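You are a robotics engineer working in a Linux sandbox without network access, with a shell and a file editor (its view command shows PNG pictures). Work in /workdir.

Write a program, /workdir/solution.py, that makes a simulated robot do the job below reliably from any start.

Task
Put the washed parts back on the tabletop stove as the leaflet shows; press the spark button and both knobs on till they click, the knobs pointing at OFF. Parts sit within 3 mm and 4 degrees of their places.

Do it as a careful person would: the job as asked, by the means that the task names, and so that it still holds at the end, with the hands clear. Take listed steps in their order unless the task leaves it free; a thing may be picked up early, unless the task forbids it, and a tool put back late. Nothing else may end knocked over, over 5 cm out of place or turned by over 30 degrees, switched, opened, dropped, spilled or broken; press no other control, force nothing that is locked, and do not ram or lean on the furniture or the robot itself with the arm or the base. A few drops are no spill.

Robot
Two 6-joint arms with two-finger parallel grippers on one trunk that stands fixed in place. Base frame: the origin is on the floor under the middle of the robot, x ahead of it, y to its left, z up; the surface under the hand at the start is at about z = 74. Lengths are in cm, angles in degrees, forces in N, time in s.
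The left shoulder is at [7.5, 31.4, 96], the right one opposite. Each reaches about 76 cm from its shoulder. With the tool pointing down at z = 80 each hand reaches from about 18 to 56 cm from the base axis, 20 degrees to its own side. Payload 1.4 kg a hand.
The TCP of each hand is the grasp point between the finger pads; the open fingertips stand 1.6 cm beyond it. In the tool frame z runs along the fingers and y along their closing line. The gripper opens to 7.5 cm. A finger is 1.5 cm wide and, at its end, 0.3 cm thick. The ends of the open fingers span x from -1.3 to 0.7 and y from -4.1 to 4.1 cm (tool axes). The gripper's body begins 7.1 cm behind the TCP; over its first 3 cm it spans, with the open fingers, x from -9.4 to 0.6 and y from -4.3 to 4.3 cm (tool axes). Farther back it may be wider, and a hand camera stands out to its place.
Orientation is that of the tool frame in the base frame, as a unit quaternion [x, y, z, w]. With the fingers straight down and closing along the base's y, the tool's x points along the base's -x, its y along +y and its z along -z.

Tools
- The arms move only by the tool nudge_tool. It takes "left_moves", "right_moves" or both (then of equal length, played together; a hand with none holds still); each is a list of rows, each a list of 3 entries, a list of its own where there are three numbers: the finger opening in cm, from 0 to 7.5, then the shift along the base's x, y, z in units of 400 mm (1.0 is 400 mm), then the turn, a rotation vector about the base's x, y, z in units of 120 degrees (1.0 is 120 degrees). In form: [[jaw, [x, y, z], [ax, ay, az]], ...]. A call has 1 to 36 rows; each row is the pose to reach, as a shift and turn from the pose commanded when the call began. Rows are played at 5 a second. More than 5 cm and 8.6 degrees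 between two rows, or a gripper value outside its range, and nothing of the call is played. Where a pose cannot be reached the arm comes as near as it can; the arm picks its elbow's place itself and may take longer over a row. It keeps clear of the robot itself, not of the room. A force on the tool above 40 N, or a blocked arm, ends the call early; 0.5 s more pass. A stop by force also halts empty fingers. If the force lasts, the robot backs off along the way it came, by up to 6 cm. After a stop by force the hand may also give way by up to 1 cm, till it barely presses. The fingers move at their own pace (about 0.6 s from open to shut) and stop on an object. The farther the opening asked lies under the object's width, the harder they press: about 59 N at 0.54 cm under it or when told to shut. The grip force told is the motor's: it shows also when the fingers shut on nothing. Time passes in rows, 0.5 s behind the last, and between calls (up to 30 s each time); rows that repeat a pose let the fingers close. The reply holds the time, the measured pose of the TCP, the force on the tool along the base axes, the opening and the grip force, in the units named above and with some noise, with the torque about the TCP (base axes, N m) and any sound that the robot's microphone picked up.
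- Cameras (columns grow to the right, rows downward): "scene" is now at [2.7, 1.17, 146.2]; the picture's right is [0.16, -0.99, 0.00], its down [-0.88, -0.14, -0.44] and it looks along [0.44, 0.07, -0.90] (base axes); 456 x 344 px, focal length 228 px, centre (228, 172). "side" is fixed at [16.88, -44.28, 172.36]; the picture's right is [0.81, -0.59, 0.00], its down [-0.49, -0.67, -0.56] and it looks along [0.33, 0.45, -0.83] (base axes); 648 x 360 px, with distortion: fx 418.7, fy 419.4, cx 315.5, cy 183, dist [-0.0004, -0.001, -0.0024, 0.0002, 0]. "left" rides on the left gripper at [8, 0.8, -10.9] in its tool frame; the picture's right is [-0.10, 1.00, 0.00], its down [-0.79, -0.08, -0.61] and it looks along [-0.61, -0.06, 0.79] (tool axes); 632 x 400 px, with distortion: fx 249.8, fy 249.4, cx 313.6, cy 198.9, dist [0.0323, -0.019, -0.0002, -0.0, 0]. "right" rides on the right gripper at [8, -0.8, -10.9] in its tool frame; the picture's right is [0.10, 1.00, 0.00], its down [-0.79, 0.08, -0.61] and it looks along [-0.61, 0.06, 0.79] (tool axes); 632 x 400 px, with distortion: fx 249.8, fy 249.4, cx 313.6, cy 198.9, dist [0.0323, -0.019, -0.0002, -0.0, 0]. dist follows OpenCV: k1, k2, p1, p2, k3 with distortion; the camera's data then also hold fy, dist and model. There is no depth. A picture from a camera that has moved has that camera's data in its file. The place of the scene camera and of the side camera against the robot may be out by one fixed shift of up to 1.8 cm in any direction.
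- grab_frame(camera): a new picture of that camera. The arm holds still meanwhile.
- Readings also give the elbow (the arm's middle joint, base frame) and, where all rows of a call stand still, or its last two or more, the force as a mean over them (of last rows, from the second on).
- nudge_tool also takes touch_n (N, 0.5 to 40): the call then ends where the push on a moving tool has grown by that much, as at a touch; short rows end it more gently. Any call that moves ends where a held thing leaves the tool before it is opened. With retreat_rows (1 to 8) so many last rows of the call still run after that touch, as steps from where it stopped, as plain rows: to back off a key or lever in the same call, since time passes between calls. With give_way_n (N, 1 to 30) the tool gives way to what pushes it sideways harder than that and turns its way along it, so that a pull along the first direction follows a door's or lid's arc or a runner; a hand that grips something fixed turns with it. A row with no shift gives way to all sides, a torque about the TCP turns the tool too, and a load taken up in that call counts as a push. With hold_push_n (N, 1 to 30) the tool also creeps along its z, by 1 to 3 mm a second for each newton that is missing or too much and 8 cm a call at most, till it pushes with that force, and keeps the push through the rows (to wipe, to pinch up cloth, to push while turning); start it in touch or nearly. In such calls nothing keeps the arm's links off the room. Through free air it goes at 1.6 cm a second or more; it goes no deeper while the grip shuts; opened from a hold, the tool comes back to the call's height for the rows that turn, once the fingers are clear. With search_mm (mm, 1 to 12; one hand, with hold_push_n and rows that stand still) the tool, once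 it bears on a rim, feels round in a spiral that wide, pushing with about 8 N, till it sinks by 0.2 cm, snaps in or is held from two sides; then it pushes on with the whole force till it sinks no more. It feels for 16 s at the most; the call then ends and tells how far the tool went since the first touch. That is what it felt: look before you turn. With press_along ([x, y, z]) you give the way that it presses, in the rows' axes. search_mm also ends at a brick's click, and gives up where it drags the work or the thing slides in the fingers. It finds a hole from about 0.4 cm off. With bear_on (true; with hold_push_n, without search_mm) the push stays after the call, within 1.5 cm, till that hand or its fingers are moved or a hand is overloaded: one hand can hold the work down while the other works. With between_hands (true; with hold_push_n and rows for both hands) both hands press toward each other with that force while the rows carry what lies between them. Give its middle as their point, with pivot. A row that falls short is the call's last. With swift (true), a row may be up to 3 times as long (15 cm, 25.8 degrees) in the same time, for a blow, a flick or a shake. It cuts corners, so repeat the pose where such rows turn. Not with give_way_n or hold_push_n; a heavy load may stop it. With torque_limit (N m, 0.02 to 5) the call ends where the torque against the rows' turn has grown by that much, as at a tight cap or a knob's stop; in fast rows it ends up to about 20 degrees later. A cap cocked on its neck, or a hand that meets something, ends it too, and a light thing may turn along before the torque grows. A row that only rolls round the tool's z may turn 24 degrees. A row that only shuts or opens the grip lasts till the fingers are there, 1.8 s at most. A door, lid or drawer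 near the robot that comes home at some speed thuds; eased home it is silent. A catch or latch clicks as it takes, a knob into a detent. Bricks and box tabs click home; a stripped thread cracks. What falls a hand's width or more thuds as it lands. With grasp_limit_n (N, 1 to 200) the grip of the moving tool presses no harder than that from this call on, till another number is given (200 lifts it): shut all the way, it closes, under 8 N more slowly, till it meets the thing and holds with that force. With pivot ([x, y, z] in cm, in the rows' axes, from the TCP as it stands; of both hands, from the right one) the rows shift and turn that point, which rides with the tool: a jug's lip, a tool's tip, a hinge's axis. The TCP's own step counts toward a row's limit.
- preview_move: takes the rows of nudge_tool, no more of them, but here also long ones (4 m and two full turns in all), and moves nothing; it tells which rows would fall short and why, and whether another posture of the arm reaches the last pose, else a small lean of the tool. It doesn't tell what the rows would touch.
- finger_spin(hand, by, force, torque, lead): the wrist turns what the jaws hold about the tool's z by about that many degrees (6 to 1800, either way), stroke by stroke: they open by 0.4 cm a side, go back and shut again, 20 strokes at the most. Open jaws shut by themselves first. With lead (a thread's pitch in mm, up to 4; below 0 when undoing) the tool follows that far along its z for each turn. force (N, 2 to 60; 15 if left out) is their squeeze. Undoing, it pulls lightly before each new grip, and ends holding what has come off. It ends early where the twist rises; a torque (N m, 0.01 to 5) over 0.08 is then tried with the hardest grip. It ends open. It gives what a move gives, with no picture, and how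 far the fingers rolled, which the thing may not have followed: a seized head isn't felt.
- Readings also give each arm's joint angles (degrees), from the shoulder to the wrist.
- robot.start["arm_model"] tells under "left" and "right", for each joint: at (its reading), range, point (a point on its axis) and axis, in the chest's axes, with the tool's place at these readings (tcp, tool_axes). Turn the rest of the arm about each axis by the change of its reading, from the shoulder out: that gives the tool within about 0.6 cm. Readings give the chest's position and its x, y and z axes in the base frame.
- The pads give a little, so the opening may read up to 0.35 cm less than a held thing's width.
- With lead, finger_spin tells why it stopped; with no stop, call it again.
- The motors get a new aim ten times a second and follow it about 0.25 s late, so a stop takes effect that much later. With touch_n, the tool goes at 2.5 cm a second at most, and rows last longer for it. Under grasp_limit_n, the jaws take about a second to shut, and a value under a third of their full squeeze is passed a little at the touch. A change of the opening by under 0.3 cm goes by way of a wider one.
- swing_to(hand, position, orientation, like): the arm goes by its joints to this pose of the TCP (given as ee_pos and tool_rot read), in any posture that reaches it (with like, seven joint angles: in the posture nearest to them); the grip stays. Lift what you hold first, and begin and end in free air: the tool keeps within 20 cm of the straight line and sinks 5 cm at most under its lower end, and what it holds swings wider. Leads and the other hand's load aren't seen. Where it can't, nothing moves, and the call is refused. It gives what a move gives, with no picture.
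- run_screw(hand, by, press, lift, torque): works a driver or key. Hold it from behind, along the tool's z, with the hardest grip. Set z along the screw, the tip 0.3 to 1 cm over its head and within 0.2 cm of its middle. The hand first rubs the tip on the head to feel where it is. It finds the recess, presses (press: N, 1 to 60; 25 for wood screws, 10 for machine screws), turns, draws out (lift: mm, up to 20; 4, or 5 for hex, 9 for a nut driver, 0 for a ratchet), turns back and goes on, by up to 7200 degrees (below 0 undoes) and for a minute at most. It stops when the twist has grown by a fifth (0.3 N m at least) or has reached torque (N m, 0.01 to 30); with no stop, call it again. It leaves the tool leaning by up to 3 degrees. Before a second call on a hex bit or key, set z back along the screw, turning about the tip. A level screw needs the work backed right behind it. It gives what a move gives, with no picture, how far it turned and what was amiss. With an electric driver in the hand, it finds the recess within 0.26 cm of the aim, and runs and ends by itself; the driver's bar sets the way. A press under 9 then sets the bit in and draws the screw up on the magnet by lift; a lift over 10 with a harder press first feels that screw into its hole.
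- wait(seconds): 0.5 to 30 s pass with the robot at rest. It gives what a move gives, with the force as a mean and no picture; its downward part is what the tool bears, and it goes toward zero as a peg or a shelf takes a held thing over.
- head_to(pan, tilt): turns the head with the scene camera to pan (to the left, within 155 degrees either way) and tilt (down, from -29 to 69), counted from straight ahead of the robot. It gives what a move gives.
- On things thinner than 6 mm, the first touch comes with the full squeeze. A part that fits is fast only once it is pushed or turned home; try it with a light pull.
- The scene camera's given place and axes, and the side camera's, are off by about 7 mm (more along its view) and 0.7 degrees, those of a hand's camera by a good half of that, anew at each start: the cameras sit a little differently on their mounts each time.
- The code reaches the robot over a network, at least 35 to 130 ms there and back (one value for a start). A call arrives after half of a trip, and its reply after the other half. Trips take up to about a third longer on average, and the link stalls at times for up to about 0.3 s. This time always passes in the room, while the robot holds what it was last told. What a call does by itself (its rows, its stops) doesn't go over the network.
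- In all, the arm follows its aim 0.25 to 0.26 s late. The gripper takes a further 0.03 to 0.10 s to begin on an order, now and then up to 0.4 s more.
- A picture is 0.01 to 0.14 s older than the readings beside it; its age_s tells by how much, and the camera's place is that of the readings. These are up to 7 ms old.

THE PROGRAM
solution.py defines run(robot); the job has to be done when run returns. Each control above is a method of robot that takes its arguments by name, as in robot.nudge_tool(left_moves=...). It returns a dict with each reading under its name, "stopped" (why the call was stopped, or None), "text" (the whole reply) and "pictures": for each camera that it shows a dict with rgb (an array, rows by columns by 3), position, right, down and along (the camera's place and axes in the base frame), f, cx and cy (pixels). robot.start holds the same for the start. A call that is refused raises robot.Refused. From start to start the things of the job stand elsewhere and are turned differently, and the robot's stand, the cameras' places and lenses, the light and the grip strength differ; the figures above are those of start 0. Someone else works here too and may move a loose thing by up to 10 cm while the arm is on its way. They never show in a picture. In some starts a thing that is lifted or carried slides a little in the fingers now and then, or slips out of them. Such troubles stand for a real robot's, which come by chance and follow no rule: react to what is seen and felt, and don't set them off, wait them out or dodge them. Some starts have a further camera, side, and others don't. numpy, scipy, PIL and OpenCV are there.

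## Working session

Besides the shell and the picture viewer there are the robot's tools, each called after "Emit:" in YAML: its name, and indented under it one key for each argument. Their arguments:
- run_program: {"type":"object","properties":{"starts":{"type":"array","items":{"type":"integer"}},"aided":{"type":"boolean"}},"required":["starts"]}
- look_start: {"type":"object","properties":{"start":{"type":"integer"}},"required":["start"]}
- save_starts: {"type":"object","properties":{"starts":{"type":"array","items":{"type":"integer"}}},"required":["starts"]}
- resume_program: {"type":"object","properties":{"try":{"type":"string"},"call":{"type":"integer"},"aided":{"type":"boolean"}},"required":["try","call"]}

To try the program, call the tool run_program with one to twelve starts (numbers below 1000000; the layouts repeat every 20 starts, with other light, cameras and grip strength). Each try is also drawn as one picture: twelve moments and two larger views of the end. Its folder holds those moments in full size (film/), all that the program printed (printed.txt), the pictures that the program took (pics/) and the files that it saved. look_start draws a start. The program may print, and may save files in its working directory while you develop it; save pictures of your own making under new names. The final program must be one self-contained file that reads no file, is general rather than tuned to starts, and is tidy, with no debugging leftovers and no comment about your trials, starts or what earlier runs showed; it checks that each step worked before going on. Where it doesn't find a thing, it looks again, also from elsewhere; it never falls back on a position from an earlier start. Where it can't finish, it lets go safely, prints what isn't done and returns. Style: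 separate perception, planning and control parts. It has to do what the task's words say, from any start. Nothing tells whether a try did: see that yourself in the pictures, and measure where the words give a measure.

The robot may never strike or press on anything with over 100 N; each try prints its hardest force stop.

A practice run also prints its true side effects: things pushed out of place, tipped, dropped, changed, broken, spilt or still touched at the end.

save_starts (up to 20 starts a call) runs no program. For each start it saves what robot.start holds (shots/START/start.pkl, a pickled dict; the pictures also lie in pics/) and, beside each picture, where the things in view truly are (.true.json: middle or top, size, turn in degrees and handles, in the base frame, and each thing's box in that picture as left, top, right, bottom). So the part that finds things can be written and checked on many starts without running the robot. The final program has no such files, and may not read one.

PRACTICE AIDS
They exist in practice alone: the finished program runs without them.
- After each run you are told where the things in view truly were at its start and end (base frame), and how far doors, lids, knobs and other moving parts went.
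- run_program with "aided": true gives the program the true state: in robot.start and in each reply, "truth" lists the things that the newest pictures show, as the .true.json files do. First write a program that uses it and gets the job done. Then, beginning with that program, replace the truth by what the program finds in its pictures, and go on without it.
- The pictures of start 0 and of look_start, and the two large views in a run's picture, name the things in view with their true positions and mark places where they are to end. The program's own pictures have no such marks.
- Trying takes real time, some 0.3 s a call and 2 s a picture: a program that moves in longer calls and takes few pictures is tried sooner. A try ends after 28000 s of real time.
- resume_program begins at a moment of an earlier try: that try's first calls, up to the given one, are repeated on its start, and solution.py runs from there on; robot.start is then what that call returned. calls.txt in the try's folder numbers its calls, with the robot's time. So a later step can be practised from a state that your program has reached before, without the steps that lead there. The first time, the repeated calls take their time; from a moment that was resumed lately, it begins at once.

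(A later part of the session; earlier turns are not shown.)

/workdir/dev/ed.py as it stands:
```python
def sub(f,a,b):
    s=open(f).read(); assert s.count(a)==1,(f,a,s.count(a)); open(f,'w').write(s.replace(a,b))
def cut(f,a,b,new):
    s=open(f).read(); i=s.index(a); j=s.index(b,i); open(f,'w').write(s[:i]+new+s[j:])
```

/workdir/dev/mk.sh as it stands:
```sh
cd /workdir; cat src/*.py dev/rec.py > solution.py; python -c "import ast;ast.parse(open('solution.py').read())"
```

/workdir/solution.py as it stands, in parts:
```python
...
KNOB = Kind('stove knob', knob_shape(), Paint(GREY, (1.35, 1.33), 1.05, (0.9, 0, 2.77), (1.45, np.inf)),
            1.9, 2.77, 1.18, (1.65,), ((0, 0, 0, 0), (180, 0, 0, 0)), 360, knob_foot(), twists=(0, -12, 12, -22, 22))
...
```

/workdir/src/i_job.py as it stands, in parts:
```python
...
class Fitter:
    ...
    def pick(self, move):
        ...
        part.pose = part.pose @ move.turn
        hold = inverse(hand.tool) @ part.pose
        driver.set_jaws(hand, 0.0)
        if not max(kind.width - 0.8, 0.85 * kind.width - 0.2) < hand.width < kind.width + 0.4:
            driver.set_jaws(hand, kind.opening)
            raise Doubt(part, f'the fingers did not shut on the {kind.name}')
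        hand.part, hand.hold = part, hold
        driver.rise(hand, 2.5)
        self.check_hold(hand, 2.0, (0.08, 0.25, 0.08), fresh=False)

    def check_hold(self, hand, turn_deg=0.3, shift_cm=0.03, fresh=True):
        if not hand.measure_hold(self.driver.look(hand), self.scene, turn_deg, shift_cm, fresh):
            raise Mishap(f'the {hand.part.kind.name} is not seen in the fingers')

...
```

View /workdir/v/a.png

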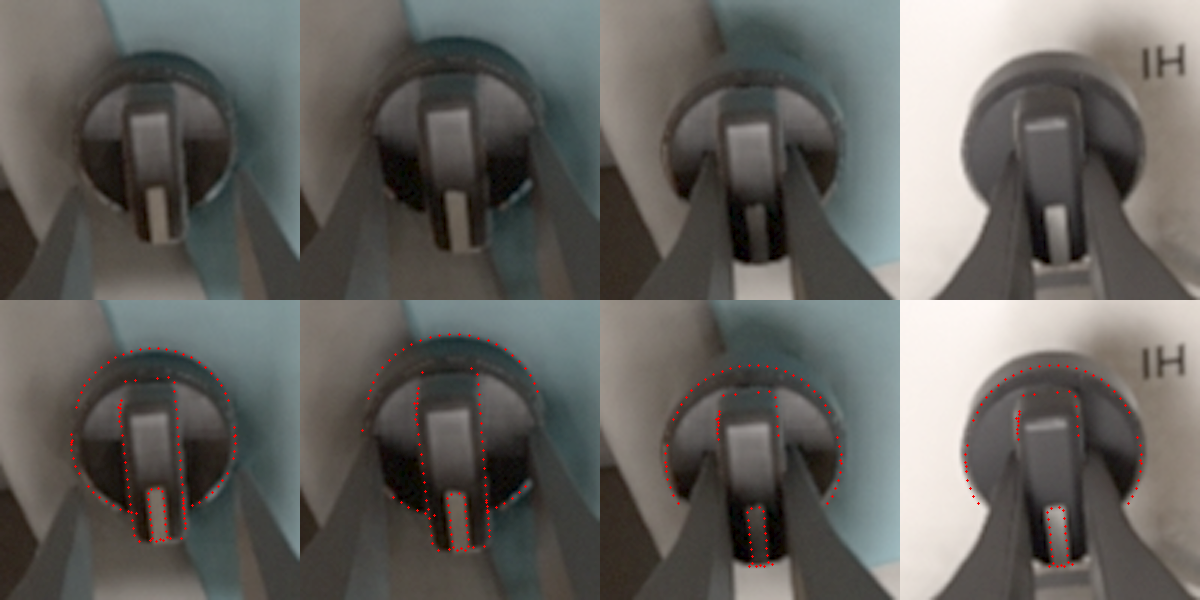

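```bash
cd /workdir && export OMP_NUM_THREADS=1; python - <<'E'
exec(open('dev/ed.py').read())
sub('src/i_job.py',"self.check_hold(hand, 2.0, (0.08, 0.25, 0.08), fresh=False)","self.check_hold(hand, 2.0, (0.08, 0.25, 0.08), fresh=kind is KNOB)    # its side may mirror the board")
E
cat src/*.py > solution.py; awk 'length>120' solution.py; python dev/lint.py solution.py | grep -v "unused param\|unused local"; sh dev/mk.sh
```

```text
unused globals ['run']
unused methods []
unused attrs []
long lines []
```

Emit:
run_program:
  starts: [1044,1036,1043,1034]
  aided: true

```text
start 1044: the program ran to its end; ended at 641 s after 400 calls; force stops 0; side effects: none; picture: runs/041_start1044/film.png
truly, at the start (base frame, cm): tabletop stove middle [42.9, 2.3, 78.3], turned -88.0 degrees; drip pan middle [55.9, 43.8, 75.3], turned -88.0 degrees; pan support middle [36.6, 43.0, 77.3], turned -88.0 degrees; large burner head middle [60.5, 29.3, 75.7], turned -88.0 degrees; large flame ring middle [50.6, -23.2, 75.2], turned -90.0 degrees; large burner cap middle [42.5, 28.5, 75.3], turned -88.0 degrees; drip pan middle [57.0, -45.1, 75.3], turned 44.0 degrees; pan support middle [38.0, -39.1, 77.3], turned 88.0 degrees; small burner head middle [59.0, -29.8, 75.7], turned 5.0 degrees; small flame ring middle [51.5, 28.9, 75.2], turned -88.0 degrees; small burner cap middle [38.7, -24.9, 75.3], turned -169.0 degrees; stove knob middle [33.9, 30.4, 76.0], turned 140.0 degrees; stove knob middle [30.4, -24.9, 76.0], turned -126.0 degrees; spark button middle [49.0, -29.0, 75.6], turned -89.0 degrees; teal draining board middle [46.7, 37.7, 74.3], turned -88.0 degrees; green draining board middle [46.1, -32.2, 74.3], turned -90.0 degrees
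truly, at the end (base frame, cm): tabletop stove middle [42.9, 2.3, 78.3], turned -88.0 degrees; drip pan middle [46.0, 11.9, 81.3], turned -108.0 degrees; pan support middle [45.9, 11.9, 83.6], turned -178.0 degrees; large burner head middle [45.9, 11.9, 82.5], turned -116.0 degrees; large flame ring middle [46.0, 11.9, 83.6], turned 21.0 degrees; large burner cap middle [46.0, 11.9, 84.4], turned -115.0 degrees; drip pan middle [46.6, -7.2, 81.3], turned 126.0 degrees; pan support middle [46.6, -7.1, 83.6], turned -178.0 degrees; small burner head middle [46.5, -7.1, 82.5], turned 27.0 degrees; small flame ring middle [46.4, -7.1, 83.6], turned -125.0 degrees; small burner cap middle [46.5, -7.1, 84.4], turned 163.0 degrees; stove knob middle [33.1, 11.5, 82.0], turned -90.0 degrees; stove knob middle [33.7, -7.5, 82.0], turned -89.0 degrees; spark button middle [33.4, 2.0, 81.6], turned -47.0 degrees; teal draining board middle [46.7, 37.7, 74.3], turned -88.0 degrees; green draining board middle [46.1, -32.2, 74.3], turned -90.0 degrees
[301] the stove knob is not where it was; trying again
[401] All parts are in their places.

start 1036: the program ran to its end; ended at 621 s after 413 calls; force stops 0; side effects: none; picture: runs/041_start1036/film.png
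truly, at the start (base frame, cm): tabletop stove middle [50.6, 8.0, 78.3], turned -90.0 degrees; drip pan middle [60.6, 48.9, 75.3], turned -90.0 degrees; pan support middle [41.3, 48.9, 77.3], turned -90.0 degrees; large burner head middle [64.6, 34.2, 75.7], turned -90.0 degrees; large flame ring middle [73.9, -16.8, 74.6], turned 160.0 degrees; large burner cap middle [46.6, 34.2, 75.3], turned -90.0 degrees; drip pan middle [58.6, -39.6, 75.3], turned 11.0 degrees; pan support middle [40.6, -37.3, 77.3], turned -178.0 degrees; small burner head middle [64.6, -18.2, 75.7], turned -90.0 degrees; small flame ring middle [55.6, 34.2, 75.2], turned -90.0 degrees; small burner cap middle [57.8, -18.6, 75.3], turned 132.0 degrees; stove knob middle [37.6, 34.2, 76.0], turned -90.0 degrees; stove knob middle [33.4, -9.9, 75.4], turned -15.0 degrees; spark button middle [51.3, -20.1, 75.6], turned 1.0 degrees; green draining board middle [51.1, -27.2, 74.3], turned -90.0 degrees; teal draining board middle [51.1, 43.2, 74.3], turned -90.0 degrees
truly, at the end (base frame, cm): tabletop stove middle [50.6, 8.0, 78.3], turned -90.0 degrees; drip pan middle [54.0, 17.6, 81.3], turned -170.0 degrees; pan support middle [54.1, 17.4, 83.6], turned 180.0 degrees; large burner head middle [54.1, 17.6, 82.5], turned -99.0 degrees; large flame ring middle [54.0, 17.5, 83.6], turned -143.0 degrees; large burner cap middle [54.0, 17.5, 84.4], turned -32.0 degrees; drip pan middle [53.9, -1.4, 81.3], turned 6.0 degrees; pan support middle [53.9, -1.5, 83.6], turned -90.0 degrees; small burner head middle [54.1, -1.5, 82.5], turned -69.0 degrees; small flame ring middle [54.1, -1.5, 83.6], turned -95.0 degrees; small burner cap middle [54.0, -1.5, 84.4], turned 152.0 degrees; stove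 knob middle [41.2, 17.5, 82.0], turned -89.0 degrees; stove knob middle [41.2, -1.5, 82.0], turned -91.0 degrees; spark button middle [41.2, 8.0, 81.6], turned 41.0 degrees; teal draining board middle [51.1, 43.2, 74.3], turned -90.0 degrees; green draining board middle [51.1, -27.2, 74.3], turned -90.0 degrees
[183] the small flame ring has slipped from the fingers; trying again
[231] the large burner cap has slipped from the fingers; trying again
[414] All parts are in their places.

start 1043: the program ran to its end; ended at 583 s after 385 calls; force stops 0; side effects: none; picture: runs/041_start1043/film.png
truly, at the start (base frame, cm): tabletop stove middle [45.6, 18.0, 78.3], turned -90.0 degrees; drip pan middle [55.6, 58.9, 75.3], turned -90.0 degrees; pan support middle [36.3, 58.9, 77.3], turned -90.0 degrees; large burner head middle [59.6, 44.2, 75.7], turned -90.0 degrees; large flame ring middle [50.0, -7.3, 75.2], turned 63.0 degrees; large burner cap middle [41.6, 44.2, 75.3], turned -90.0 degrees; drip pan middle [54.6, -29.4, 75.3], turned 91.0 degrees; pan support middle [36.7, -23.4, 77.3], turned -92.0 degrees; small burner head middle [71.3, -13.2, 75.1], turned -39.0 degrees; small flame ring middle [50.6, 44.2, 75.2], turned -90.0 degrees; small burner cap middle [59.6, -8.0, 75.3], turned -103.0 degrees; stove knob middle [31.5, 45.6, 76.0], turned 147.0 degrees; stove knob middle [29.7, -7.1, 76.0], turned -82.0 degrees; spark button middle [41.8, -11.8, 75.6], turned -178.0 degrees; teal draining board middle [46.1, 53.2, 74.3], turned -90.0 degrees; green draining board middle [46.7, -18.0, 74.3], turned -92.0 degrees
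truly, at the end (base frame, cm): tabletop stove middle [45.6, 18.0, 78.3], turned -90.0 degrees; drip pan middle [49.0, 27.5, 81.3], turned 157.0 degrees; pan support middle [49.0, 27.5, 83.6], turned -180.0 degrees; large burner head middle [49.1, 27.5, 82.5], turned -109.0 degrees; large flame ring middle [49.0, 27.4, 83.6], turned 83.0 degrees; large burner cap middle [48.9, 27.5, 84.4], turned -109.0 degrees; drip pan middle [49.0, 8.4, 81.3], turned 56.0 degrees; pan support middle [49.0, 8.4, 83.6], turned -90.0 degrees; small burner head middle [48.9, 8.5, 82.5], turned 21.0 degrees; small flame ring middle [48.9, 8.6, 83.6], turned -139.0 degrees; small burner cap middle [49.0, 8.6, 84.4], turned -82.0 degrees; stove knob middle [36.2, 27.5, 82.0], turned -89.0 degrees; stove knob middle [36.2, 8.5, 82.0], turned -89.0 degrees; spark button middle [36.2, 18.0, 81.6], turned -147.0 degrees; teal draining board middle [46.1, 53.2, 74.3], turned -90.0 degrees; green draining board middle [46.7, -18.0, 74.3], turned -92.0 degrees
[386] All parts are in their places.

start 1034: the program ran to its end; ended at 537 s after 368 calls; force stops 0; side effects: none; picture: runs/041_start1034/film.png
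truly, at the start (base frame, cm): tabletop stove middle [45.6, 8.0, 78.3], turned -90.0 degrees; drip pan middle [55.6, 48.9, 75.3], turned -90.0 degrees; pan support middle [36.3, 48.9, 77.3], turned -90.0 degrees; large burner head middle [59.6, 34.2, 75.7], turned -90.0 degrees; large flame ring middle [50.8, -16.8, 75.2], turned -18.0 degrees; large burner cap middle [41.6, 34.2, 75.3], turned -90.0 degrees; drip pan middle [58.5, -34.4, 75.3], turned -13.0 degrees; pan support middle [34.7, -36.6, 77.3], turned 16.0 degrees; small burner head middle [64.9, -18.4, 75.5], turned -46.0 degrees; small flame ring middle [50.6, 34.2, 75.2], turned -90.0 degrees; small burner cap middle [41.6, -18.2, 75.3], turned -90.0 degrees; stove knob middle [28.9, 36.0, 76.0], turned 167.0 degrees; stove knob middle [34.4, -16.7, 76.0], turned 18.0 degrees; spark button middle [46.1, -25.4, 75.6], turned -90.0 degrees; teal draining board middle [46.1, 43.2, 74.3], turned -90.0 degrees; green draining board middle [46.1, -27.2, 74.3], turned -90.0 degrees
truly, at the end (base frame, cm): tabletop stove middle [45.6, 8.0, 78.3], turned -90.0 degrees; drip pan middle [49.0, 17.4, 81.3], turned -97.0 degrees; pan support middle [49.0, 17.5, 83.6], turned -180.0 degrees; large burner head middle [49.0, 17.5, 82.5], turned -120.0 degrees; large flame ring middle [49.1, 17.6, 83.6], turned 153.0 degrees; large burner cap middle [49.1, 17.5, 84.4], turned -110.0 degrees; drip pan middle [48.9, -1.5, 81.3], turned 28.0 degrees; pan support middle [48.9, -1.5, 83.6], turned 90.0 degrees; small burner head middle [49.0, -1.4, 82.5], turned -26.0 degrees; small flame ring middle [49.0, -1.4, 83.6], turned -130.0 degrees; small burner cap middle [48.9, -1.5, 84.4], turned -80.0 degrees; stove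 knob middle [36.2, 17.5, 82.0], turned -89.0 degrees; stove knob middle [36.2, -1.5, 82.0], turned -92.0 degrees; spark button middle [36.2, 8.0, 81.6], turned -50.0 degrees; teal draining board middle [46.1, 43.2, 74.3], turned -90.0 degrees; green draining board middle [46.1, -27.2, 74.3], turned -90.0 degrees
[369] All parts are in their places.
```

```bash
cd /workdir && cat src/*.py > solution.py && awk 'length>120' solution.py; python dev/lint.py solution.py | grep -v "unused param\|unused local"; grep -n "pickle\|open(" solution.py; cp solution.py dev/old/solution_042.py; rm -rf dev/old/src_042; cp -r src dev/old/src_042; diff dev/old/solution_039.py solution.py | grep -c '^[<>]'
```

```text
unused globals ['run']
unused methods []
unused attrs []
long lines []
19
```

Emit:
run_program:
  starts: [1048,1049,1050,1051,1052,1053,1054,1055,1056,1057,1058,1059]
  aided: false

```text
start 1048: the program ran to its end; ended at 533 s after 363 calls; force stops 0; side effects: none; picture: runs/042_start1048/film.png
truly, at the start (base frame, cm): tabletop stove middle [40.7, 8.0, 78.3], turned -90.0 degrees; drip pan middle [50.6, 48.9, 75.3], turned -90.0 degrees; pan support middle [31.3, 48.9, 77.3], turned -90.0 degrees; large burner head middle [54.6, 34.2, 75.7], turned -90.0 degrees; large flame ring middle [43.0, -38.9, 75.2], turned 28.0 degrees; large burner cap middle [36.6, 34.2, 75.3], turned -90.0 degrees; drip pan middle [60.1, -35.0, 75.2], turned -61.0 degrees; pan support middle [28.7, -29.4, 77.3], turned -6.0 degrees; small burner head middle [58.4, -17.4, 75.7], turned -176.0 degrees; small flame ring middle [45.6, 34.2, 75.2], turned -90.0 degrees; small burner cap middle [46.1, -22.5, 75.3], turned -83.0 degrees; stove knob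 middle [24.0, 35.0, 76.0], turned 66.0 degrees; stove knob middle [38.2, -14.9, 76.0], turned -120.0 degrees; spark button middle [41.1, -30.0, 75.6], turned 102.0 degrees; green draining board middle [41.1, -27.2, 74.3], turned -90.0 degrees; teal draining board middle [41.1, 43.2, 74.3], turned -90.0 degrees
truly, at the end (base frame, cm): tabletop stove middle [40.6, 8.0, 78.3], turned -90.0 degrees; drip pan middle [44.0, 17.5, 81.3], turned -125.0 degrees; pan support middle [44.0, 17.5, 83.6], turned 180.0 degrees; large burner head middle [44.0, 17.5, 82.5], turned -111.0 degrees; large flame ring middle [44.0, 17.4, 83.6], turned 128.0 degrees; large burner cap middle [44.1, 17.5, 84.4], turned -121.0 degrees; drip pan middle [44.0, -1.5, 81.3], turned -73.0 degrees; pan support middle [44.0, -1.5, 83.6], turned 0.0 degrees; small burner head middle [44.0, -1.4, 82.5], turned -167.0 degrees; small flame ring middle [44.1, -1.5, 83.6], turned -121.0 degrees; small burner cap middle [44.0, -1.5, 84.4], turned -53.0 degrees; stove knob middle [31.2, 17.5, 82.0], turned -89.0 degrees; stove knob middle [31.2, -1.5, 82.0], turned -91.0 degrees; spark button middle [31.2, 8.0, 81.6], turned 161.0 degrees; teal draining board middle [41.1, 43.2, 74.3], turned -90.0 degrees; green draining board middle [41.1, -27.2, 74.3], turned -90.0 degrees
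All parts are in their places.

start 1049: the program ran to its end; ended at 538 s after 369 calls; force stops 0; side effects: none; picture: runs/042_start1049/film.png
truly, at the start (base frame, cm): tabletop stove middle [45.7, 2.4, 78.3], turned -91.0 degrees; drip pan middle [55.6, 43.9, 75.3], turned -90.0 degrees; pan support middle [36.3, 43.9, 77.3], turned -90.0 degrees; large burner head middle [59.6, 29.2, 75.7], turned -90.0 degrees; large flame ring middle [50.6, -23.2, 75.2], turned -90.0 degrees; large burner cap middle [41.6, 29.2, 75.3], turned -90.0 degrees; drip pan middle [60.1, -46.2, 75.3], turned 173.0 degrees; pan support middle [35.6, -47.1, 77.2], turned 174.0 degrees; small burner head middle [70.6, -27.8, 75.1], turned 163.0 degrees; small flame ring middle [50.6, 29.2, 75.2], turned -90.0 degrees; small burner cap middle [39.7, -27.1, 75.3], turned 87.0 degrees; stove knob middle [33.2, 31.0, 76.0], turned 5.0 degrees; stove knob middle [31.0, -25.6, 76.0], turned -64.0 degrees; spark button middle [49.0, -30.7, 75.6], turned 0.0 degrees; teal draining board middle [46.1, 38.2, 74.3], turned -90.0 degrees; green draining board middle [46.1, -32.2, 74.3], turned -90.0 degrees
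truly, at the end (base frame, cm): tabletop stove middle [45.7, 2.4, 78.3], turned -91.0 degrees; drip pan middle [49.3, 11.9, 81.3], turned -112.0 degrees; pan support middle [49.2, 11.9, 83.6], turned 179.0 degrees; large burner head middle [49.2, 11.9, 82.5], turned -111.0 degrees; large flame ring middle [49.2, 11.8, 83.6], turned 38.0 degrees; large burner cap middle [49.2, 11.8, 84.4], turned -112.0 degrees; drip pan middle [48.8, -7.2, 81.3], turned -154.0 degrees; pan support middle [48.8, -7.2, 83.6], turned -91.0 degrees; small burner head middle [48.8, -7.1, 82.5], turned -168.0 degrees; small flame ring middle [48.7, -7.0, 83.6], turned -131.0 degrees; small burner cap middle [48.7, -7.1, 84.4], turned 106.0 degrees; stove knob middle [36.4, 12.1, 82.0], turned -90.0 degrees; stove knob middle [36.0, -6.9, 82.0], turned -92.0 degrees; spark button middle [36.2, 2.6, 81.6], turned 49.0 degrees; teal draining board middle [46.1, 38.2, 74.3], turned -90.0 degrees; green draining board middle [46.1, -32.2, 74.3], turned -90.0 degrees
the drip pan has slipped from the fingers; trying again
All parts are in their places.

start 1050: the program ran to its end; ended at 685 s after 423 calls; force stops 0; side effects: none; picture: runs/042_start1050/film.png
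truly, at the start (base frame, cm): tabletop stove middle [50.7, 8.0, 78.3], turned -90.0 degrees; drip pan middle [61.9, 48.2, 75.3], turned -89.0 degrees; pan support middle [42.6, 48.0, 77.3], turned -89.0 degrees; large burner head middle [66.0, 33.5, 75.7], turned -89.0 degrees; large flame ring middle [52.2, -17.0, 75.2], turned -122.0 degrees; large burner cap middle [48.0, 33.3, 75.3], turned -89.0 degrees; drip pan middle [73.1, -30.2, 75.1], turned -151.0 degrees; pan support middle [41.4, -33.9, 77.3], turned -87.0 degrees; small burner head middle [68.5, -3.5, 75.1], turned -5.0 degrees; small flame ring middle [57.0, 33.4, 75.2], turned -89.0 degrees; small burner cap middle [43.3, -16.4, 75.3], turned -46.0 degrees; stove knob middle [39.0, 33.3, 76.0], turned -89.0 degrees; stove knob middle [33.7, -22.9, 76.0], turned -74.0 degrees; spark button middle [50.8, -25.8, 75.6], turned -87.0 degrees; green draining board middle [50.9, -27.6, 74.3], turned -87.0 degrees; teal draining board middle [52.4, 42.4, 74.3], turned -89.0 degrees
truly, at the end (base frame, cm): tabletop stove middle [50.7, 8.0, 78.3], turned -90.0 degrees; drip pan middle [54.1, 17.6, 81.3], turned -83.0 degrees; pan support middle [54.0, 17.5, 83.6], turned -180.0 degrees; large burner head middle [54.1, 17.5, 82.5], turned -89.0 degrees; large flame ring middle [54.0, 17.5, 83.6], turned -121.0 degrees; large burner cap middle [54.1, 17.5, 84.4], turned -159.0 degrees; drip pan middle [53.9, -1.6, 81.3], turned -166.0 degrees; pan support middle [54.0, -1.5, 83.6], turned 90.0 degrees; small burner head middle [54.0, -1.5, 82.5], turned 16.0 degrees; small flame ring middle [54.0, -1.5, 83.6], turned -118.0 degrees; small burner cap middle [54.0, -1.4, 84.4], turned -34.0 degrees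; stove knob middle [41.2, 17.5, 82.0], turned -89.0 degrees; stove knob middle [41.2, -1.5, 82.0], turned -92.0 degrees; spark button middle [41.2, 8.0, 81.6], turned -47.0 degrees; teal draining board middle [52.4, 42.4, 74.3], turned -89.0 degrees; green draining board middle [50.9, -27.6, 74.3], turned -87.0 degrees
All parts are in their places.

start 1051: the simulator could not run this start; take another

start 1052: the program ran to its end; ended at 583 s after 390 calls; force stops 0; side effects: none; picture: runs/042_start1052/film.png
truly, at the start (base frame, cm): tabletop stove middle [50.6, 18.0, 78.3], turned -90.0 degrees; drip pan middle [60.6, 58.9, 75.3], turned -90.0 degrees; pan support middle [41.3, 58.9, 77.3], turned -90.0 degrees; large burner head middle [64.6, 44.2, 75.7], turned -90.0 degrees; large flame ring middle [54.3, -6.5, 75.2], turned 69.0 degrees; large burner cap middle [46.6, 44.2, 75.3], turned -90.0 degrees; drip pan middle [65.2, -30.5, 75.3], turned -16.0 degrees; pan support middle [39.9, -31.8, 77.2], turned 80.0 degrees; small burner head middle [67.2, -17.2, 75.7], turned 27.0 degrees; small flame ring middle [55.6, 44.2, 75.2], turned -90.0 degrees; small burner cap middle [44.0, -11.0, 75.3], turned 136.0 degrees; stove knob middle [37.6, 44.2, 76.0], turned -90.0 degrees; stove knob middle [35.9, -5.9, 76.0], turned 25.0 degrees; spark button middle [43.9, -17.7, 75.6], turned -58.0 degrees; green draining board middle [51.1, -17.2, 74.3], turned -90.0 degrees; teal draining board middle [51.1, 53.2, 74.3], turned -90.0 degrees
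truly, at the end (base frame, cm): tabletop stove middle [50.6, 18.0, 78.3], turned -90.0 degrees; drip pan middle [54.0, 27.5, 81.3], turned -89.0 degrees; pan support middle [54.0, 27.5, 83.6], turned -180.0 degrees; large burner head middle [54.0, 27.6, 82.5], turned -90.0 degrees; large flame ring middle [54.0, 27.6, 83.6], turned 79.0 degrees; large burner cap middle [54.0, 27.6, 84.4], turned -120.0 degrees; drip pan middle [54.0, 8.4, 81.3], turned -1.0 degrees; pan support middle [54.0, 8.3, 83.6], turned -180.0 degrees; small burner head middle [54.1, 8.5, 82.5], turned 57.0 degrees; small flame ring middle [54.1, 8.5, 83.6], turned -129.0 degrees; small burner cap middle [54.1, 8.5, 84.4], turned 167.0 degrees; stove knob middle [41.2, 27.5, 82.0], turned -89.0 degrees; stove knob middle [41.2, 8.5, 82.0], turned -88.0 degrees; spark button middle [41.2, 18.0, 81.6], turned -7.0 degrees; teal draining board middle [51.1, 53.2, 74.3], turned -90.0 degrees
All parts are in their places.

start 1053: the program ran to its end; ended at 529 s after 347 calls; force stops 0; side effects: none; picture: runs/042_start1053/film.png
truly, at the start (base frame, cm): tabletop stove middle [35.7, 3.0, 78.3], turned -90.0 degrees; drip pan middle [46.9, 44.0, 75.3], turned -89.0 degrees; pan support middle [27.6, 43.6, 77.3], turned -89.0 degrees; large burner head middle [51.2, 29.4, 75.7], turned -89.0 degrees; large flame ring middle [29.1, -24.2, 75.2], turned -125.0 degrees; large burner cap middle [33.2, 29.0, 75.3], turned -89.0 degrees; drip pan middle [44.2, -39.2, 75.3], turned -92.0 degrees; pan support middle [27.8, -46.8, 77.3], turned 84.0 degrees; small burner head middle [57.6, -36.0, 75.1], turned 126.0 degrees; small flame ring middle [42.2, 29.2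, 75.2], turned -89.0 degrees; small burner cap middle [21.3, -20.2, 75.3], turned 79.0 degrees; stove knob middle [24.5, 31.6, 76.0], turned -10.0 degrees; stove knob middle [21.0, -26.9, 76.0], turned -72.0 degrees; spark button middle [34.9, -31.4, 75.6], turned -92.0 degrees; green draining board middle [34.9, -33.2, 74.3], turned -92.0 degrees; teal draining board middle [37.5, 38.1, 74.3], turned -89.0 degrees
truly, at the end (base frame, cm): tabletop stove middle [35.6, 3.0, 78.3], turned -90.0 degrees; drip pan middle [39.0, 12.6, 81.3], turned -141.0 degrees; pan support middle [39.0, 12.4, 83.6], turned 180.0 degrees; large burner head middle [39.0, 12.5, 82.5], turned -129.0 degrees; large flame ring middle [39.0, 12.4, 83.6], turned -135.0 degrees; large burner cap middle [39.0, 12.5, 84.4], turned -118.0 degrees; drip pan middle [39.0, -6.6, 81.3], turned -38.0 degrees; pan support middle [39.0, -6.6, 83.6], turned -180.0 degrees; small burner head middle [39.0, -6.6, 82.5], turned 176.0 degrees; small flame ring middle [39.0, -6.5, 83.6], turned -139.0 degrees; small burner cap middle [39.0, -6.5, 84.4], turned -140.0 degrees; stove knob middle [26.2, 12.5, 82.0], turned -89.0 degrees; stove knob middle [26.2, -6.5, 82.0], turned -90.0 degrees; spark button middle [26.2, 3.0, 81.6], turned -32.0 degrees; teal draining board middle [37.5, 38.1, 74.3], turned -89.0 degrees; green draining board middle [34.9, -33.2, 74.3], turned -92.0 degrees
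All parts are in their places.

start 1054: the program ran to its end; ended at 568 s after 368 calls; force stops 0; side effects: none; picture: runs/042_start1054/film.png
truly, at the start (base frame, cm): tabletop stove middle [45.7, 8.0, 78.3], turned -90.0 degrees; drip pan middle [55.6, 48.9, 75.3], turned -90.0 degrees; pan support middle [36.3, 48.9, 77.3], turned -90.0 degrees; large burner head middle [59.6, 34.2, 75.7], turned -90.0 degrees; large flame ring middle [50.8, -16.8, 75.2], turned -18.0 degrees; large burner cap middle [41.6, 34.2, 75.3], turned -90.0 degrees; drip pan middle [58.5, -34.4, 75.3], turned -13.0 degrees; pan support middle [34.7, -36.6, 77.3], turned 16.0 degrees; small burner head middle [64.9, -18.4, 75.5], turned -46.0 degrees; small flame ring middle [50.6, 34.2, 75.2], turned -90.0 degrees; small burner cap middle [41.6, -18.2, 75.3], turned -90.0 degrees; stove knob middle [28.9, 36.0, 76.0], turned 167.0 degrees; stove knob middle [34.4, -16.7, 76.0], turned 18.0 degrees; spark button middle [46.1, -25.4, 75.6], turned -90.0 degrees; green draining board middle [46.1, -27.2, 74.3], turned -90.0 degrees; teal draining board middle [46.1, 43.2, 74.3], turned -90.0 degrees
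truly, at the end (base frame, cm): tabletop stove middle [45.6, 8.0, 78.3], turned -90.0 degrees; drip pan middle [48.9, 17.5, 81.3], turned -92.0 degrees; pan support middle [48.9, 17.5, 83.6], turned 180.0 degrees; large burner head middle [49.0, 17.6, 82.5], turned -110.0 degrees; large flame ring middle [49.0, 17.5, 83.6], turned 142.0 degrees; large burner cap middle [49.0, 17.5, 84.4], turned -120.0 degrees; drip pan middle [48.9, -1.5, 81.3], turned 25.0 degrees; pan support middle [49.0, -1.5, 83.6], turned 90.0 degrees; small burner head middle [48.9, -1.5, 82.5], turned -26.0 degrees; small flame ring middle [48.9, -1.5, 83.6], turned -130.0 degrees; small burner cap middle [48.9, -1.5, 84.4], turned -80.0 degrees; stove knob middle [36.2, 17.5, 82.0], turned -90.0 degrees; stove knob middle [36.2, -1.5, 82.0], turned -91.0 degrees; spark button middle [36.2, 8.0, 81.6], turned -50.0 degrees; teal draining board middle [46.1, 43.2, 74.3], turned -90.0 degrees; green draining board middle [46.1, -27.2, 74.3], turned -90.0 degrees
All parts are in their places.

start 1055: the program ran to its end; ended at 527 s after 368 calls; force stops 0; side effects: none; picture: runs/042_start1055/film.png
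truly, at the start (base frame, cm): tabletop stove middle [45.6, 8.0, 78.3], turned -90.0 degrees; drip pan middle [55.6, 48.9, 75.3], turned -90.0 degrees; pan support middle [36.3, 48.9, 77.3], turned -90.0 degrees; large burner head middle [59.6, 34.2, 75.7], turned -90.0 degrees; large flame ring middle [50.6, -18.2, 75.2], turned -90.0 degrees; large burner cap middle [41.6, 34.2, 75.3], turned -90.0 degrees; drip pan middle [54.0, -37.7, 75.3], turned 10.0 degrees; pan support middle [36.3, -32.9, 77.3], turned -90.0 degrees; small burner head middle [69.3, -30.0, 75.1], turned 126.0 degrees; small flame ring middle [50.6, 34.2, 75.2], turned -90.0 degrees; small burner cap middle [41.6, -18.2, 75.3], turned -90.0 degrees; stove knob middle [33.1, 36.7, 76.0], turned 137.0 degrees; stove knob middle [27.9, -19.1, 75.9], turned 14.0 degrees; spark button middle [36.5, -20.8, 75.6], turned -16.0 degrees; green draining board middle [46.1, -27.2, 74.3], turned -90.0 degrees; teal draining board middle [46.1, 43.2, 74.3], turned -90.0 degrees
truly, at the end (base frame, cm): tabletop stove middle [45.6, 8.0, 78.3], turned -90.0 degrees; drip pan middle [49.0, 17.7, 81.3], turned -155.0 degrees; pan support middle [49.1, 17.5, 83.6], turned -180.0 degrees; large burner head middle [49.0, 17.5, 82.5], turned -109.0 degrees; large flame ring middle [49.0, 17.4, 83.6], turned -10.0 degrees; large burner cap middle [49.0, 17.5, 84.4], turned -120.0 degrees; drip pan middle [49.1, -1.5, 81.3], turned 15.0 degrees; pan support middle [49.0, -1.6, 83.6], turned 0.0 degrees; small burner head middle [48.9, -1.5, 82.5], turned 156.0 degrees; small flame ring middle [48.9, -1.5, 83.6], turned -130.0 degrees; small burner cap middle [48.9, -1.5, 84.4], turned -79.0 degrees; stove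 knob middle [36.2, 17.5, 82.0], turned -89.0 degrees; stove knob middle [36.2, -1.5, 82.0], turned -91.0 degrees; spark button middle [36.2, 8.0, 81.6], turned 15.0 degrees; teal draining board middle [46.1, 43.2, 74.3], turned -90.0 degrees; green draining board middle [46.1, -27.2, 74.3], turned -90.0 degrees
All parts are in their places.

start 1056: the program ran to its end; ended at 565 s after 370 calls; force stops 0; side effects: none; picture: runs/042_start1056/film.png
truly, at the start (base frame, cm): tabletop stove middle [50.6, 8.0, 78.3], turned -90.0 degrees; drip pan middle [60.6, 48.9, 75.3], turned -90.0 degrees; pan support middle [41.3, 48.9, 77.3], turned -90.0 degrees; large burner head middle [64.6, 34.2, 75.7], turned -90.0 degrees; large flame ring middle [73.9, -16.8, 74.6], turned 160.0 degrees; large burner cap middle [46.6, 34.2, 75.3], turned -90.0 degrees; drip pan middle [58.6, -39.6, 75.3], turned 11.0 degrees; pan support middle [40.6, -37.3, 77.3], turned -178.0 degrees; small burner head middle [64.6, -18.2, 75.7], turned -90.0 degrees; small flame ring middle [55.6, 34.2, 75.2], turned -90.0 degrees; small burner cap middle [57.8, -18.6, 75.3], turned 132.0 degrees; stove knob middle [37.6, 34.2, 76.0], turned -90.0 degrees; stove knob middle [33.4, -9.9, 75.4], turned -15.0 degrees; spark button middle [51.3, -20.1, 75.6], turned 1.0 degrees; teal draining board middle [51.1, 43.2, 74.3], turned -90.0 degrees; green draining board middle [51.1, -27.2, 74.3], turned -90.0 degrees
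truly, at the end (base frame, cm): tabletop stove middle [50.6, 8.0, 78.3], turned -90.0 degrees; drip pan middle [54.0, 17.6, 81.3], turned -169.0 degrees; pan support middle [54.0, 17.5, 83.6], turned -180.0 degrees; large burner head middle [54.0, 17.6, 82.5], turned -100.0 degrees; large flame ring middle [54.1, 17.5, 83.6], turned -144.0 degrees; large burner cap middle [54.0, 17.5, 84.4], turned -110.0 degrees; drip pan middle [53.9, -1.4, 81.3], turned 9.0 degrees; pan support middle [54.0, -1.4, 83.6], turned -90.0 degrees; small burner head middle [53.9, -1.5, 82.5], turned -69.0 degrees; small flame ring middle [54.0, -1.4, 83.6], turned -129.0 degrees; small burner cap middle [54.0, -1.4, 84.4], turned 153.0 degrees; stove knob middle [41.2, 17.5, 82.0], turned -88.0 degrees; stove knob middle [41.2, -1.5, 82.0], turned -91.0 degrees; spark button middle [41.2, 8.0, 81.6], turned 41.0 degrees; teal draining board middle [51.1, 43.2, 74.3], turned -90.0 degrees; green draining board middle [51.1, -27.2, 74.3], turned -90.0 degrees
All parts are in their places.

start 1057: the program ran to its end; ended at 701 s after 425 calls; force stops 0; side effects: none; picture: runs/042_start1057/film.png
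truly, at the start (base frame, cm): tabletop stove middle [45.6, 13.0, 78.3], turned -90.0 degrees; drip pan middle [55.6, 53.9, 75.3], turned -90.0 degrees; pan support middle [36.3, 53.9, 77.3], turned -90.0 degrees; large burner head middle [59.6, 39.2, 75.7], turned -90.0 degrees; large flame ring middle [49.5, -14.4, 75.2], turned -90.0 degrees; large burner cap middle [41.6, 39.2, 75.3], turned -90.0 degrees; drip pan middle [63.2, -32.4, 75.3], turned 54.0 degrees; pan support middle [34.6, -33.3, 77.3], turned 82.0 degrees; small burner head middle [70.5, -14.6, 75.1], turned -109.0 degrees; small flame ring middle [50.6, 39.2, 75.2], turned -90.0 degrees; small burner cap middle [29.6, -19.3, 75.3], turned 97.0 degrees; stove knob middle [33.9, 42.9, 76.0], turned -129.0 degrees; stove knob middle [32.1, -11.6, 76.0], turned 143.0 degrees; spark button middle [52.3, -19.7, 75.6], turned 95.0 degrees; teal draining board middle [46.1, 48.2, 74.3], turned -90.0 degrees; green draining board middle [45.1, -23.5, 74.3], turned -90.0 degrees
truly, at the end (base frame, cm): tabletop stove middle [45.6, 13.0, 78.3], turned -90.0 degrees; drip pan middle [49.0, 22.6, 81.3], turned -168.0 degrees; pan support middle [49.1, 22.6, 83.6], turned 180.0 degrees; large burner head middle [49.0, 22.6, 82.5], turned -111.0 degrees; large flame ring middle [49.0, 22.5, 83.6], turned 30.0 degrees; large burner cap middle [49.0, 22.5, 84.4], turned -121.0 degrees; drip pan middle [48.9, 3.5, 81.3], turned 73.0 degrees; pan support middle [48.9, 3.6, 83.6], turned -180.0 degrees; small burner head middle [48.9, 3.5, 82.5], turned -79.0 degrees; small flame ring middle [49.0, 3.6, 83.6], turned -134.0 degrees; small burner cap middle [49.0, 3.5, 84.4], turned 127.0 degrees; stove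 knob middle [36.2, 22.5, 82.0], turned -89.0 degrees; stove knob middle [36.2, 3.5, 82.0], turned -90.0 degrees; spark button middle [36.2, 13.0, 81.6], turned 145.0 degrees; teal draining board middle [46.1, 48.2, 74.3], turned -90.0 degrees; green draining board middle [45.1, -23.5, 74.3], turned -90.0 degrees
All parts are in their places.

start 1058: the program ran to its end; ended at 598 s after 390 calls; force stops 0; side effects: none; picture: runs/042_start1058/film.png
truly, at the start (base frame, cm): tabletop stove middle [40.6, 8.0, 78.3], turned -90.0 degrees; drip pan middle [50.6, 48.9, 75.3], turned -90.0 degrees; pan support middle [31.3, 48.9, 77.3], turned -90.0 degrees; large burner head middle [54.6, 34.2, 75.7], turned -90.0 degrees; large flame ring middle [47.0, -15.7, 75.2], turned -173.0 degrees; large burner cap middle [36.6, 34.2, 75.3], turned -90.0 degrees; drip pan middle [59.5, -36.2, 75.2], turned -23.0 degrees; pan support middle [37.8, -41.7, 77.2], turned -161.0 degrees; small burner head middle [62.8, -19.1, 75.1], turned -71.0 degrees; small flame ring middle [45.6, 34.2, 75.2], turned -90.0 degrees; small burner cap middle [40.7, -24.5, 75.3], turned 84.0 degrees; stove knob middle [24.2, 36.9, 76.0], turned 63.0 degrees; stove knob middle [29.0, -15.2, 76.0], turned 67.0 degrees; spark button middle [46.9, -22.2, 75.6], turned 73.0 degrees; green draining board middle [41.1, -27.2, 74.3], turned -90.0 degrees; teal draining board middle [41.1, 43.2, 74.3], turned -90.0 degrees
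truly, at the end (base frame, cm): tabletop stove middle [40.6, 8.0, 78.3], turned -90.0 degrees; drip pan middle [44.0, 17.4, 81.3], turned -149.0 degrees; pan support middle [44.0, 17.5, 83.6], turned 180.0 degrees; large burner head middle [44.0, 17.6, 82.5], turned -121.0 degrees; large flame ring middle [44.0, 17.5, 83.6], turned -4.0 degrees; large burner cap middle [44.0, 17.6, 84.4], turned -121.0 degrees; drip pan middle [43.9, -1.5, 81.3], turned -28.0 degrees; pan support middle [43.9, -1.5, 83.6], turned -90.0 degrees; small burner head middle [44.0, -1.5, 82.5], turned -42.0 degrees; small flame ring middle [44.0, -1.5, 83.6], turned -110.0 degrees; small burner cap middle [44.0, -1.5, 84.4], turned 114.0 degrees; stove knob middle [31.2, -1.5, 82.0], turned -91.0 degrees; stove knob middle [31.2, 17.5, 82.0], turned -90.0 degrees; spark button middle [31.2, 8.0, 81.6], turned 113.0 degrees; teal draining board middle [41.1, 43.2, 74.3], turned -90.0 degrees; green draining board middle [41.1, -27.2, 74.3], turned -90.0 degrees
All parts are in their places.

start 1059: the program ran to its end; ended at 510 s after 354 calls; force stops 0; side effects: none; picture: runs/042_start1059/film.png
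truly, at the start (base frame, cm): tabletop stove middle [40.6, 12.7, 78.3], turned -90.0 degrees; drip pan middle [50.6, 53.9, 75.3], turned -90.0 degrees; pan support middle [31.3, 53.9, 77.3], turned -90.0 degrees; large burner head middle [54.6, 39.2, 75.7], turned -90.0 degrees; large flame ring middle [42.3, -17.0, 75.2], turned -87.0 degrees; large burner cap middle [24.4, 42.0, 75.3], turned -81.0 degrees; drip pan middle [58.5, -35.9, 75.2], turned -161.0 degrees; pan support middle [31.0, -29.6, 77.3], turned -91.0 degrees; small burner head middle [67.0, -15.2, 75.1], turned 131.0 degrees; small flame ring middle [45.6, 39.2, 75.2], turned -90.0 degrees; small burner cap middle [33.9, -16.5, 75.3], turned -30.0 degrees; stove knob middle [23.1, 33.3, 75.7], turned 2.0 degrees; stove knob middle [27.6, -14.9, 76.0], turned -91.0 degrees; spark button middle [41.0, -22.4, 75.6], turned -91.0 degrees; green draining board middle [40.9, -24.2, 74.3], turned -91.0 degrees; teal draining board middle [41.1, 48.2, 74.3], turned -90.0 degrees
truly, at the end (base frame, cm): tabletop stove middle [40.6, 12.7, 78.3], turned -90.0 degrees; drip pan middle [43.9, 22.2, 81.3], turned -113.0 degrees; pan support middle [43.9, 22.3, 83.6], turned -180.0 degrees; large burner head middle [43.9, 22.3, 82.5], turned -110.0 degrees; large flame ring middle [43.9, 22.3, 83.6], turned -16.0 degrees; large burner cap middle [43.9, 22.3, 84.4], turned -161.0 degrees; drip pan middle [44.0, 3.3, 81.3], turned -91.0 degrees; pan support middle [44.1, 3.3, 83.6], turned 0.0 degrees; small burner head middle [44.0, 3.3, 82.5], turned 151.0 degrees; small flame ring middle [44.0, 3.3, 83.6], turned -140.0 degrees; small burner cap middle [44.0, 3.3, 84.4], turned -19.0 degrees; stove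 knob middle [31.1, 22.2, 82.0], turned -89.0 degrees; stove knob middle [31.2, 3.2, 82.0], turned -91.0 degrees; spark button middle [31.2, 12.7, 81.6], turned -51.0 degrees; teal draining board middle [41.1, 48.2, 74.3], turned -90.0 degrees; green draining board middle [40.9, -24.2, 74.3], turned -91.0 degrees
All parts are in their places.
```

```bash
cd /workdir; ls runs | grep 042_; ls runs/042_start1051 2>&1 | head; cat dev/rings.py
```

```text
042_start1048
042_start1049
042_start1050
042_start1052
042_start1053
042_start1054
042_start1055
042_start1056
042_start1057
042_start1058
042_start1059
ls: cannot access 'runs/042_start1051': No such file or directory
"""crops of the brass rings in the last close hand pictures that show them uncovered, for clean runs"""
import sys,glob,cv2,numpy as np,json
sys.path.insert(0,'/workdir/dev'); from mont import mont
ims=[];lab=[]
for run in sys.argv[1:]:
    c=[]
    for f in sorted(glob.glob(f'/workdir/runs/{run}/pics/*.png'),key=lambda f:int(f.split('/')[-1].split('_')[0])):
        if 'left' not in f and 'right' not in f: continue
        im=cv2.imread(f); w=im[120:260,230:400].astype(float)+5; b,g,r=w.transpose(2,0,1)
        brass=((b/g<.62)&(g/r>.6)&(g/r<.95)).mean()
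        c.append((f,brass,im))
    on=[i for i,x in enumerate(c) if .08<x[1]<.6]; ends=[i for i in on if i+1 not in on and i-1 in on and i-2 in on][-4:]
    for i in ends:
        for j in (i,):
            ims.append(cv2.resize(c[j][2][90:290,215:415][::-1,::-1],None,fx=1.6,fy=1.6,interpolation=cv2.INTER_CUBIC)); lab.append(run[9:]+' '+c[j][0].split('/')[-1][:-4])
mont(ims,4,'/workdir/v/a.png',lab)
```

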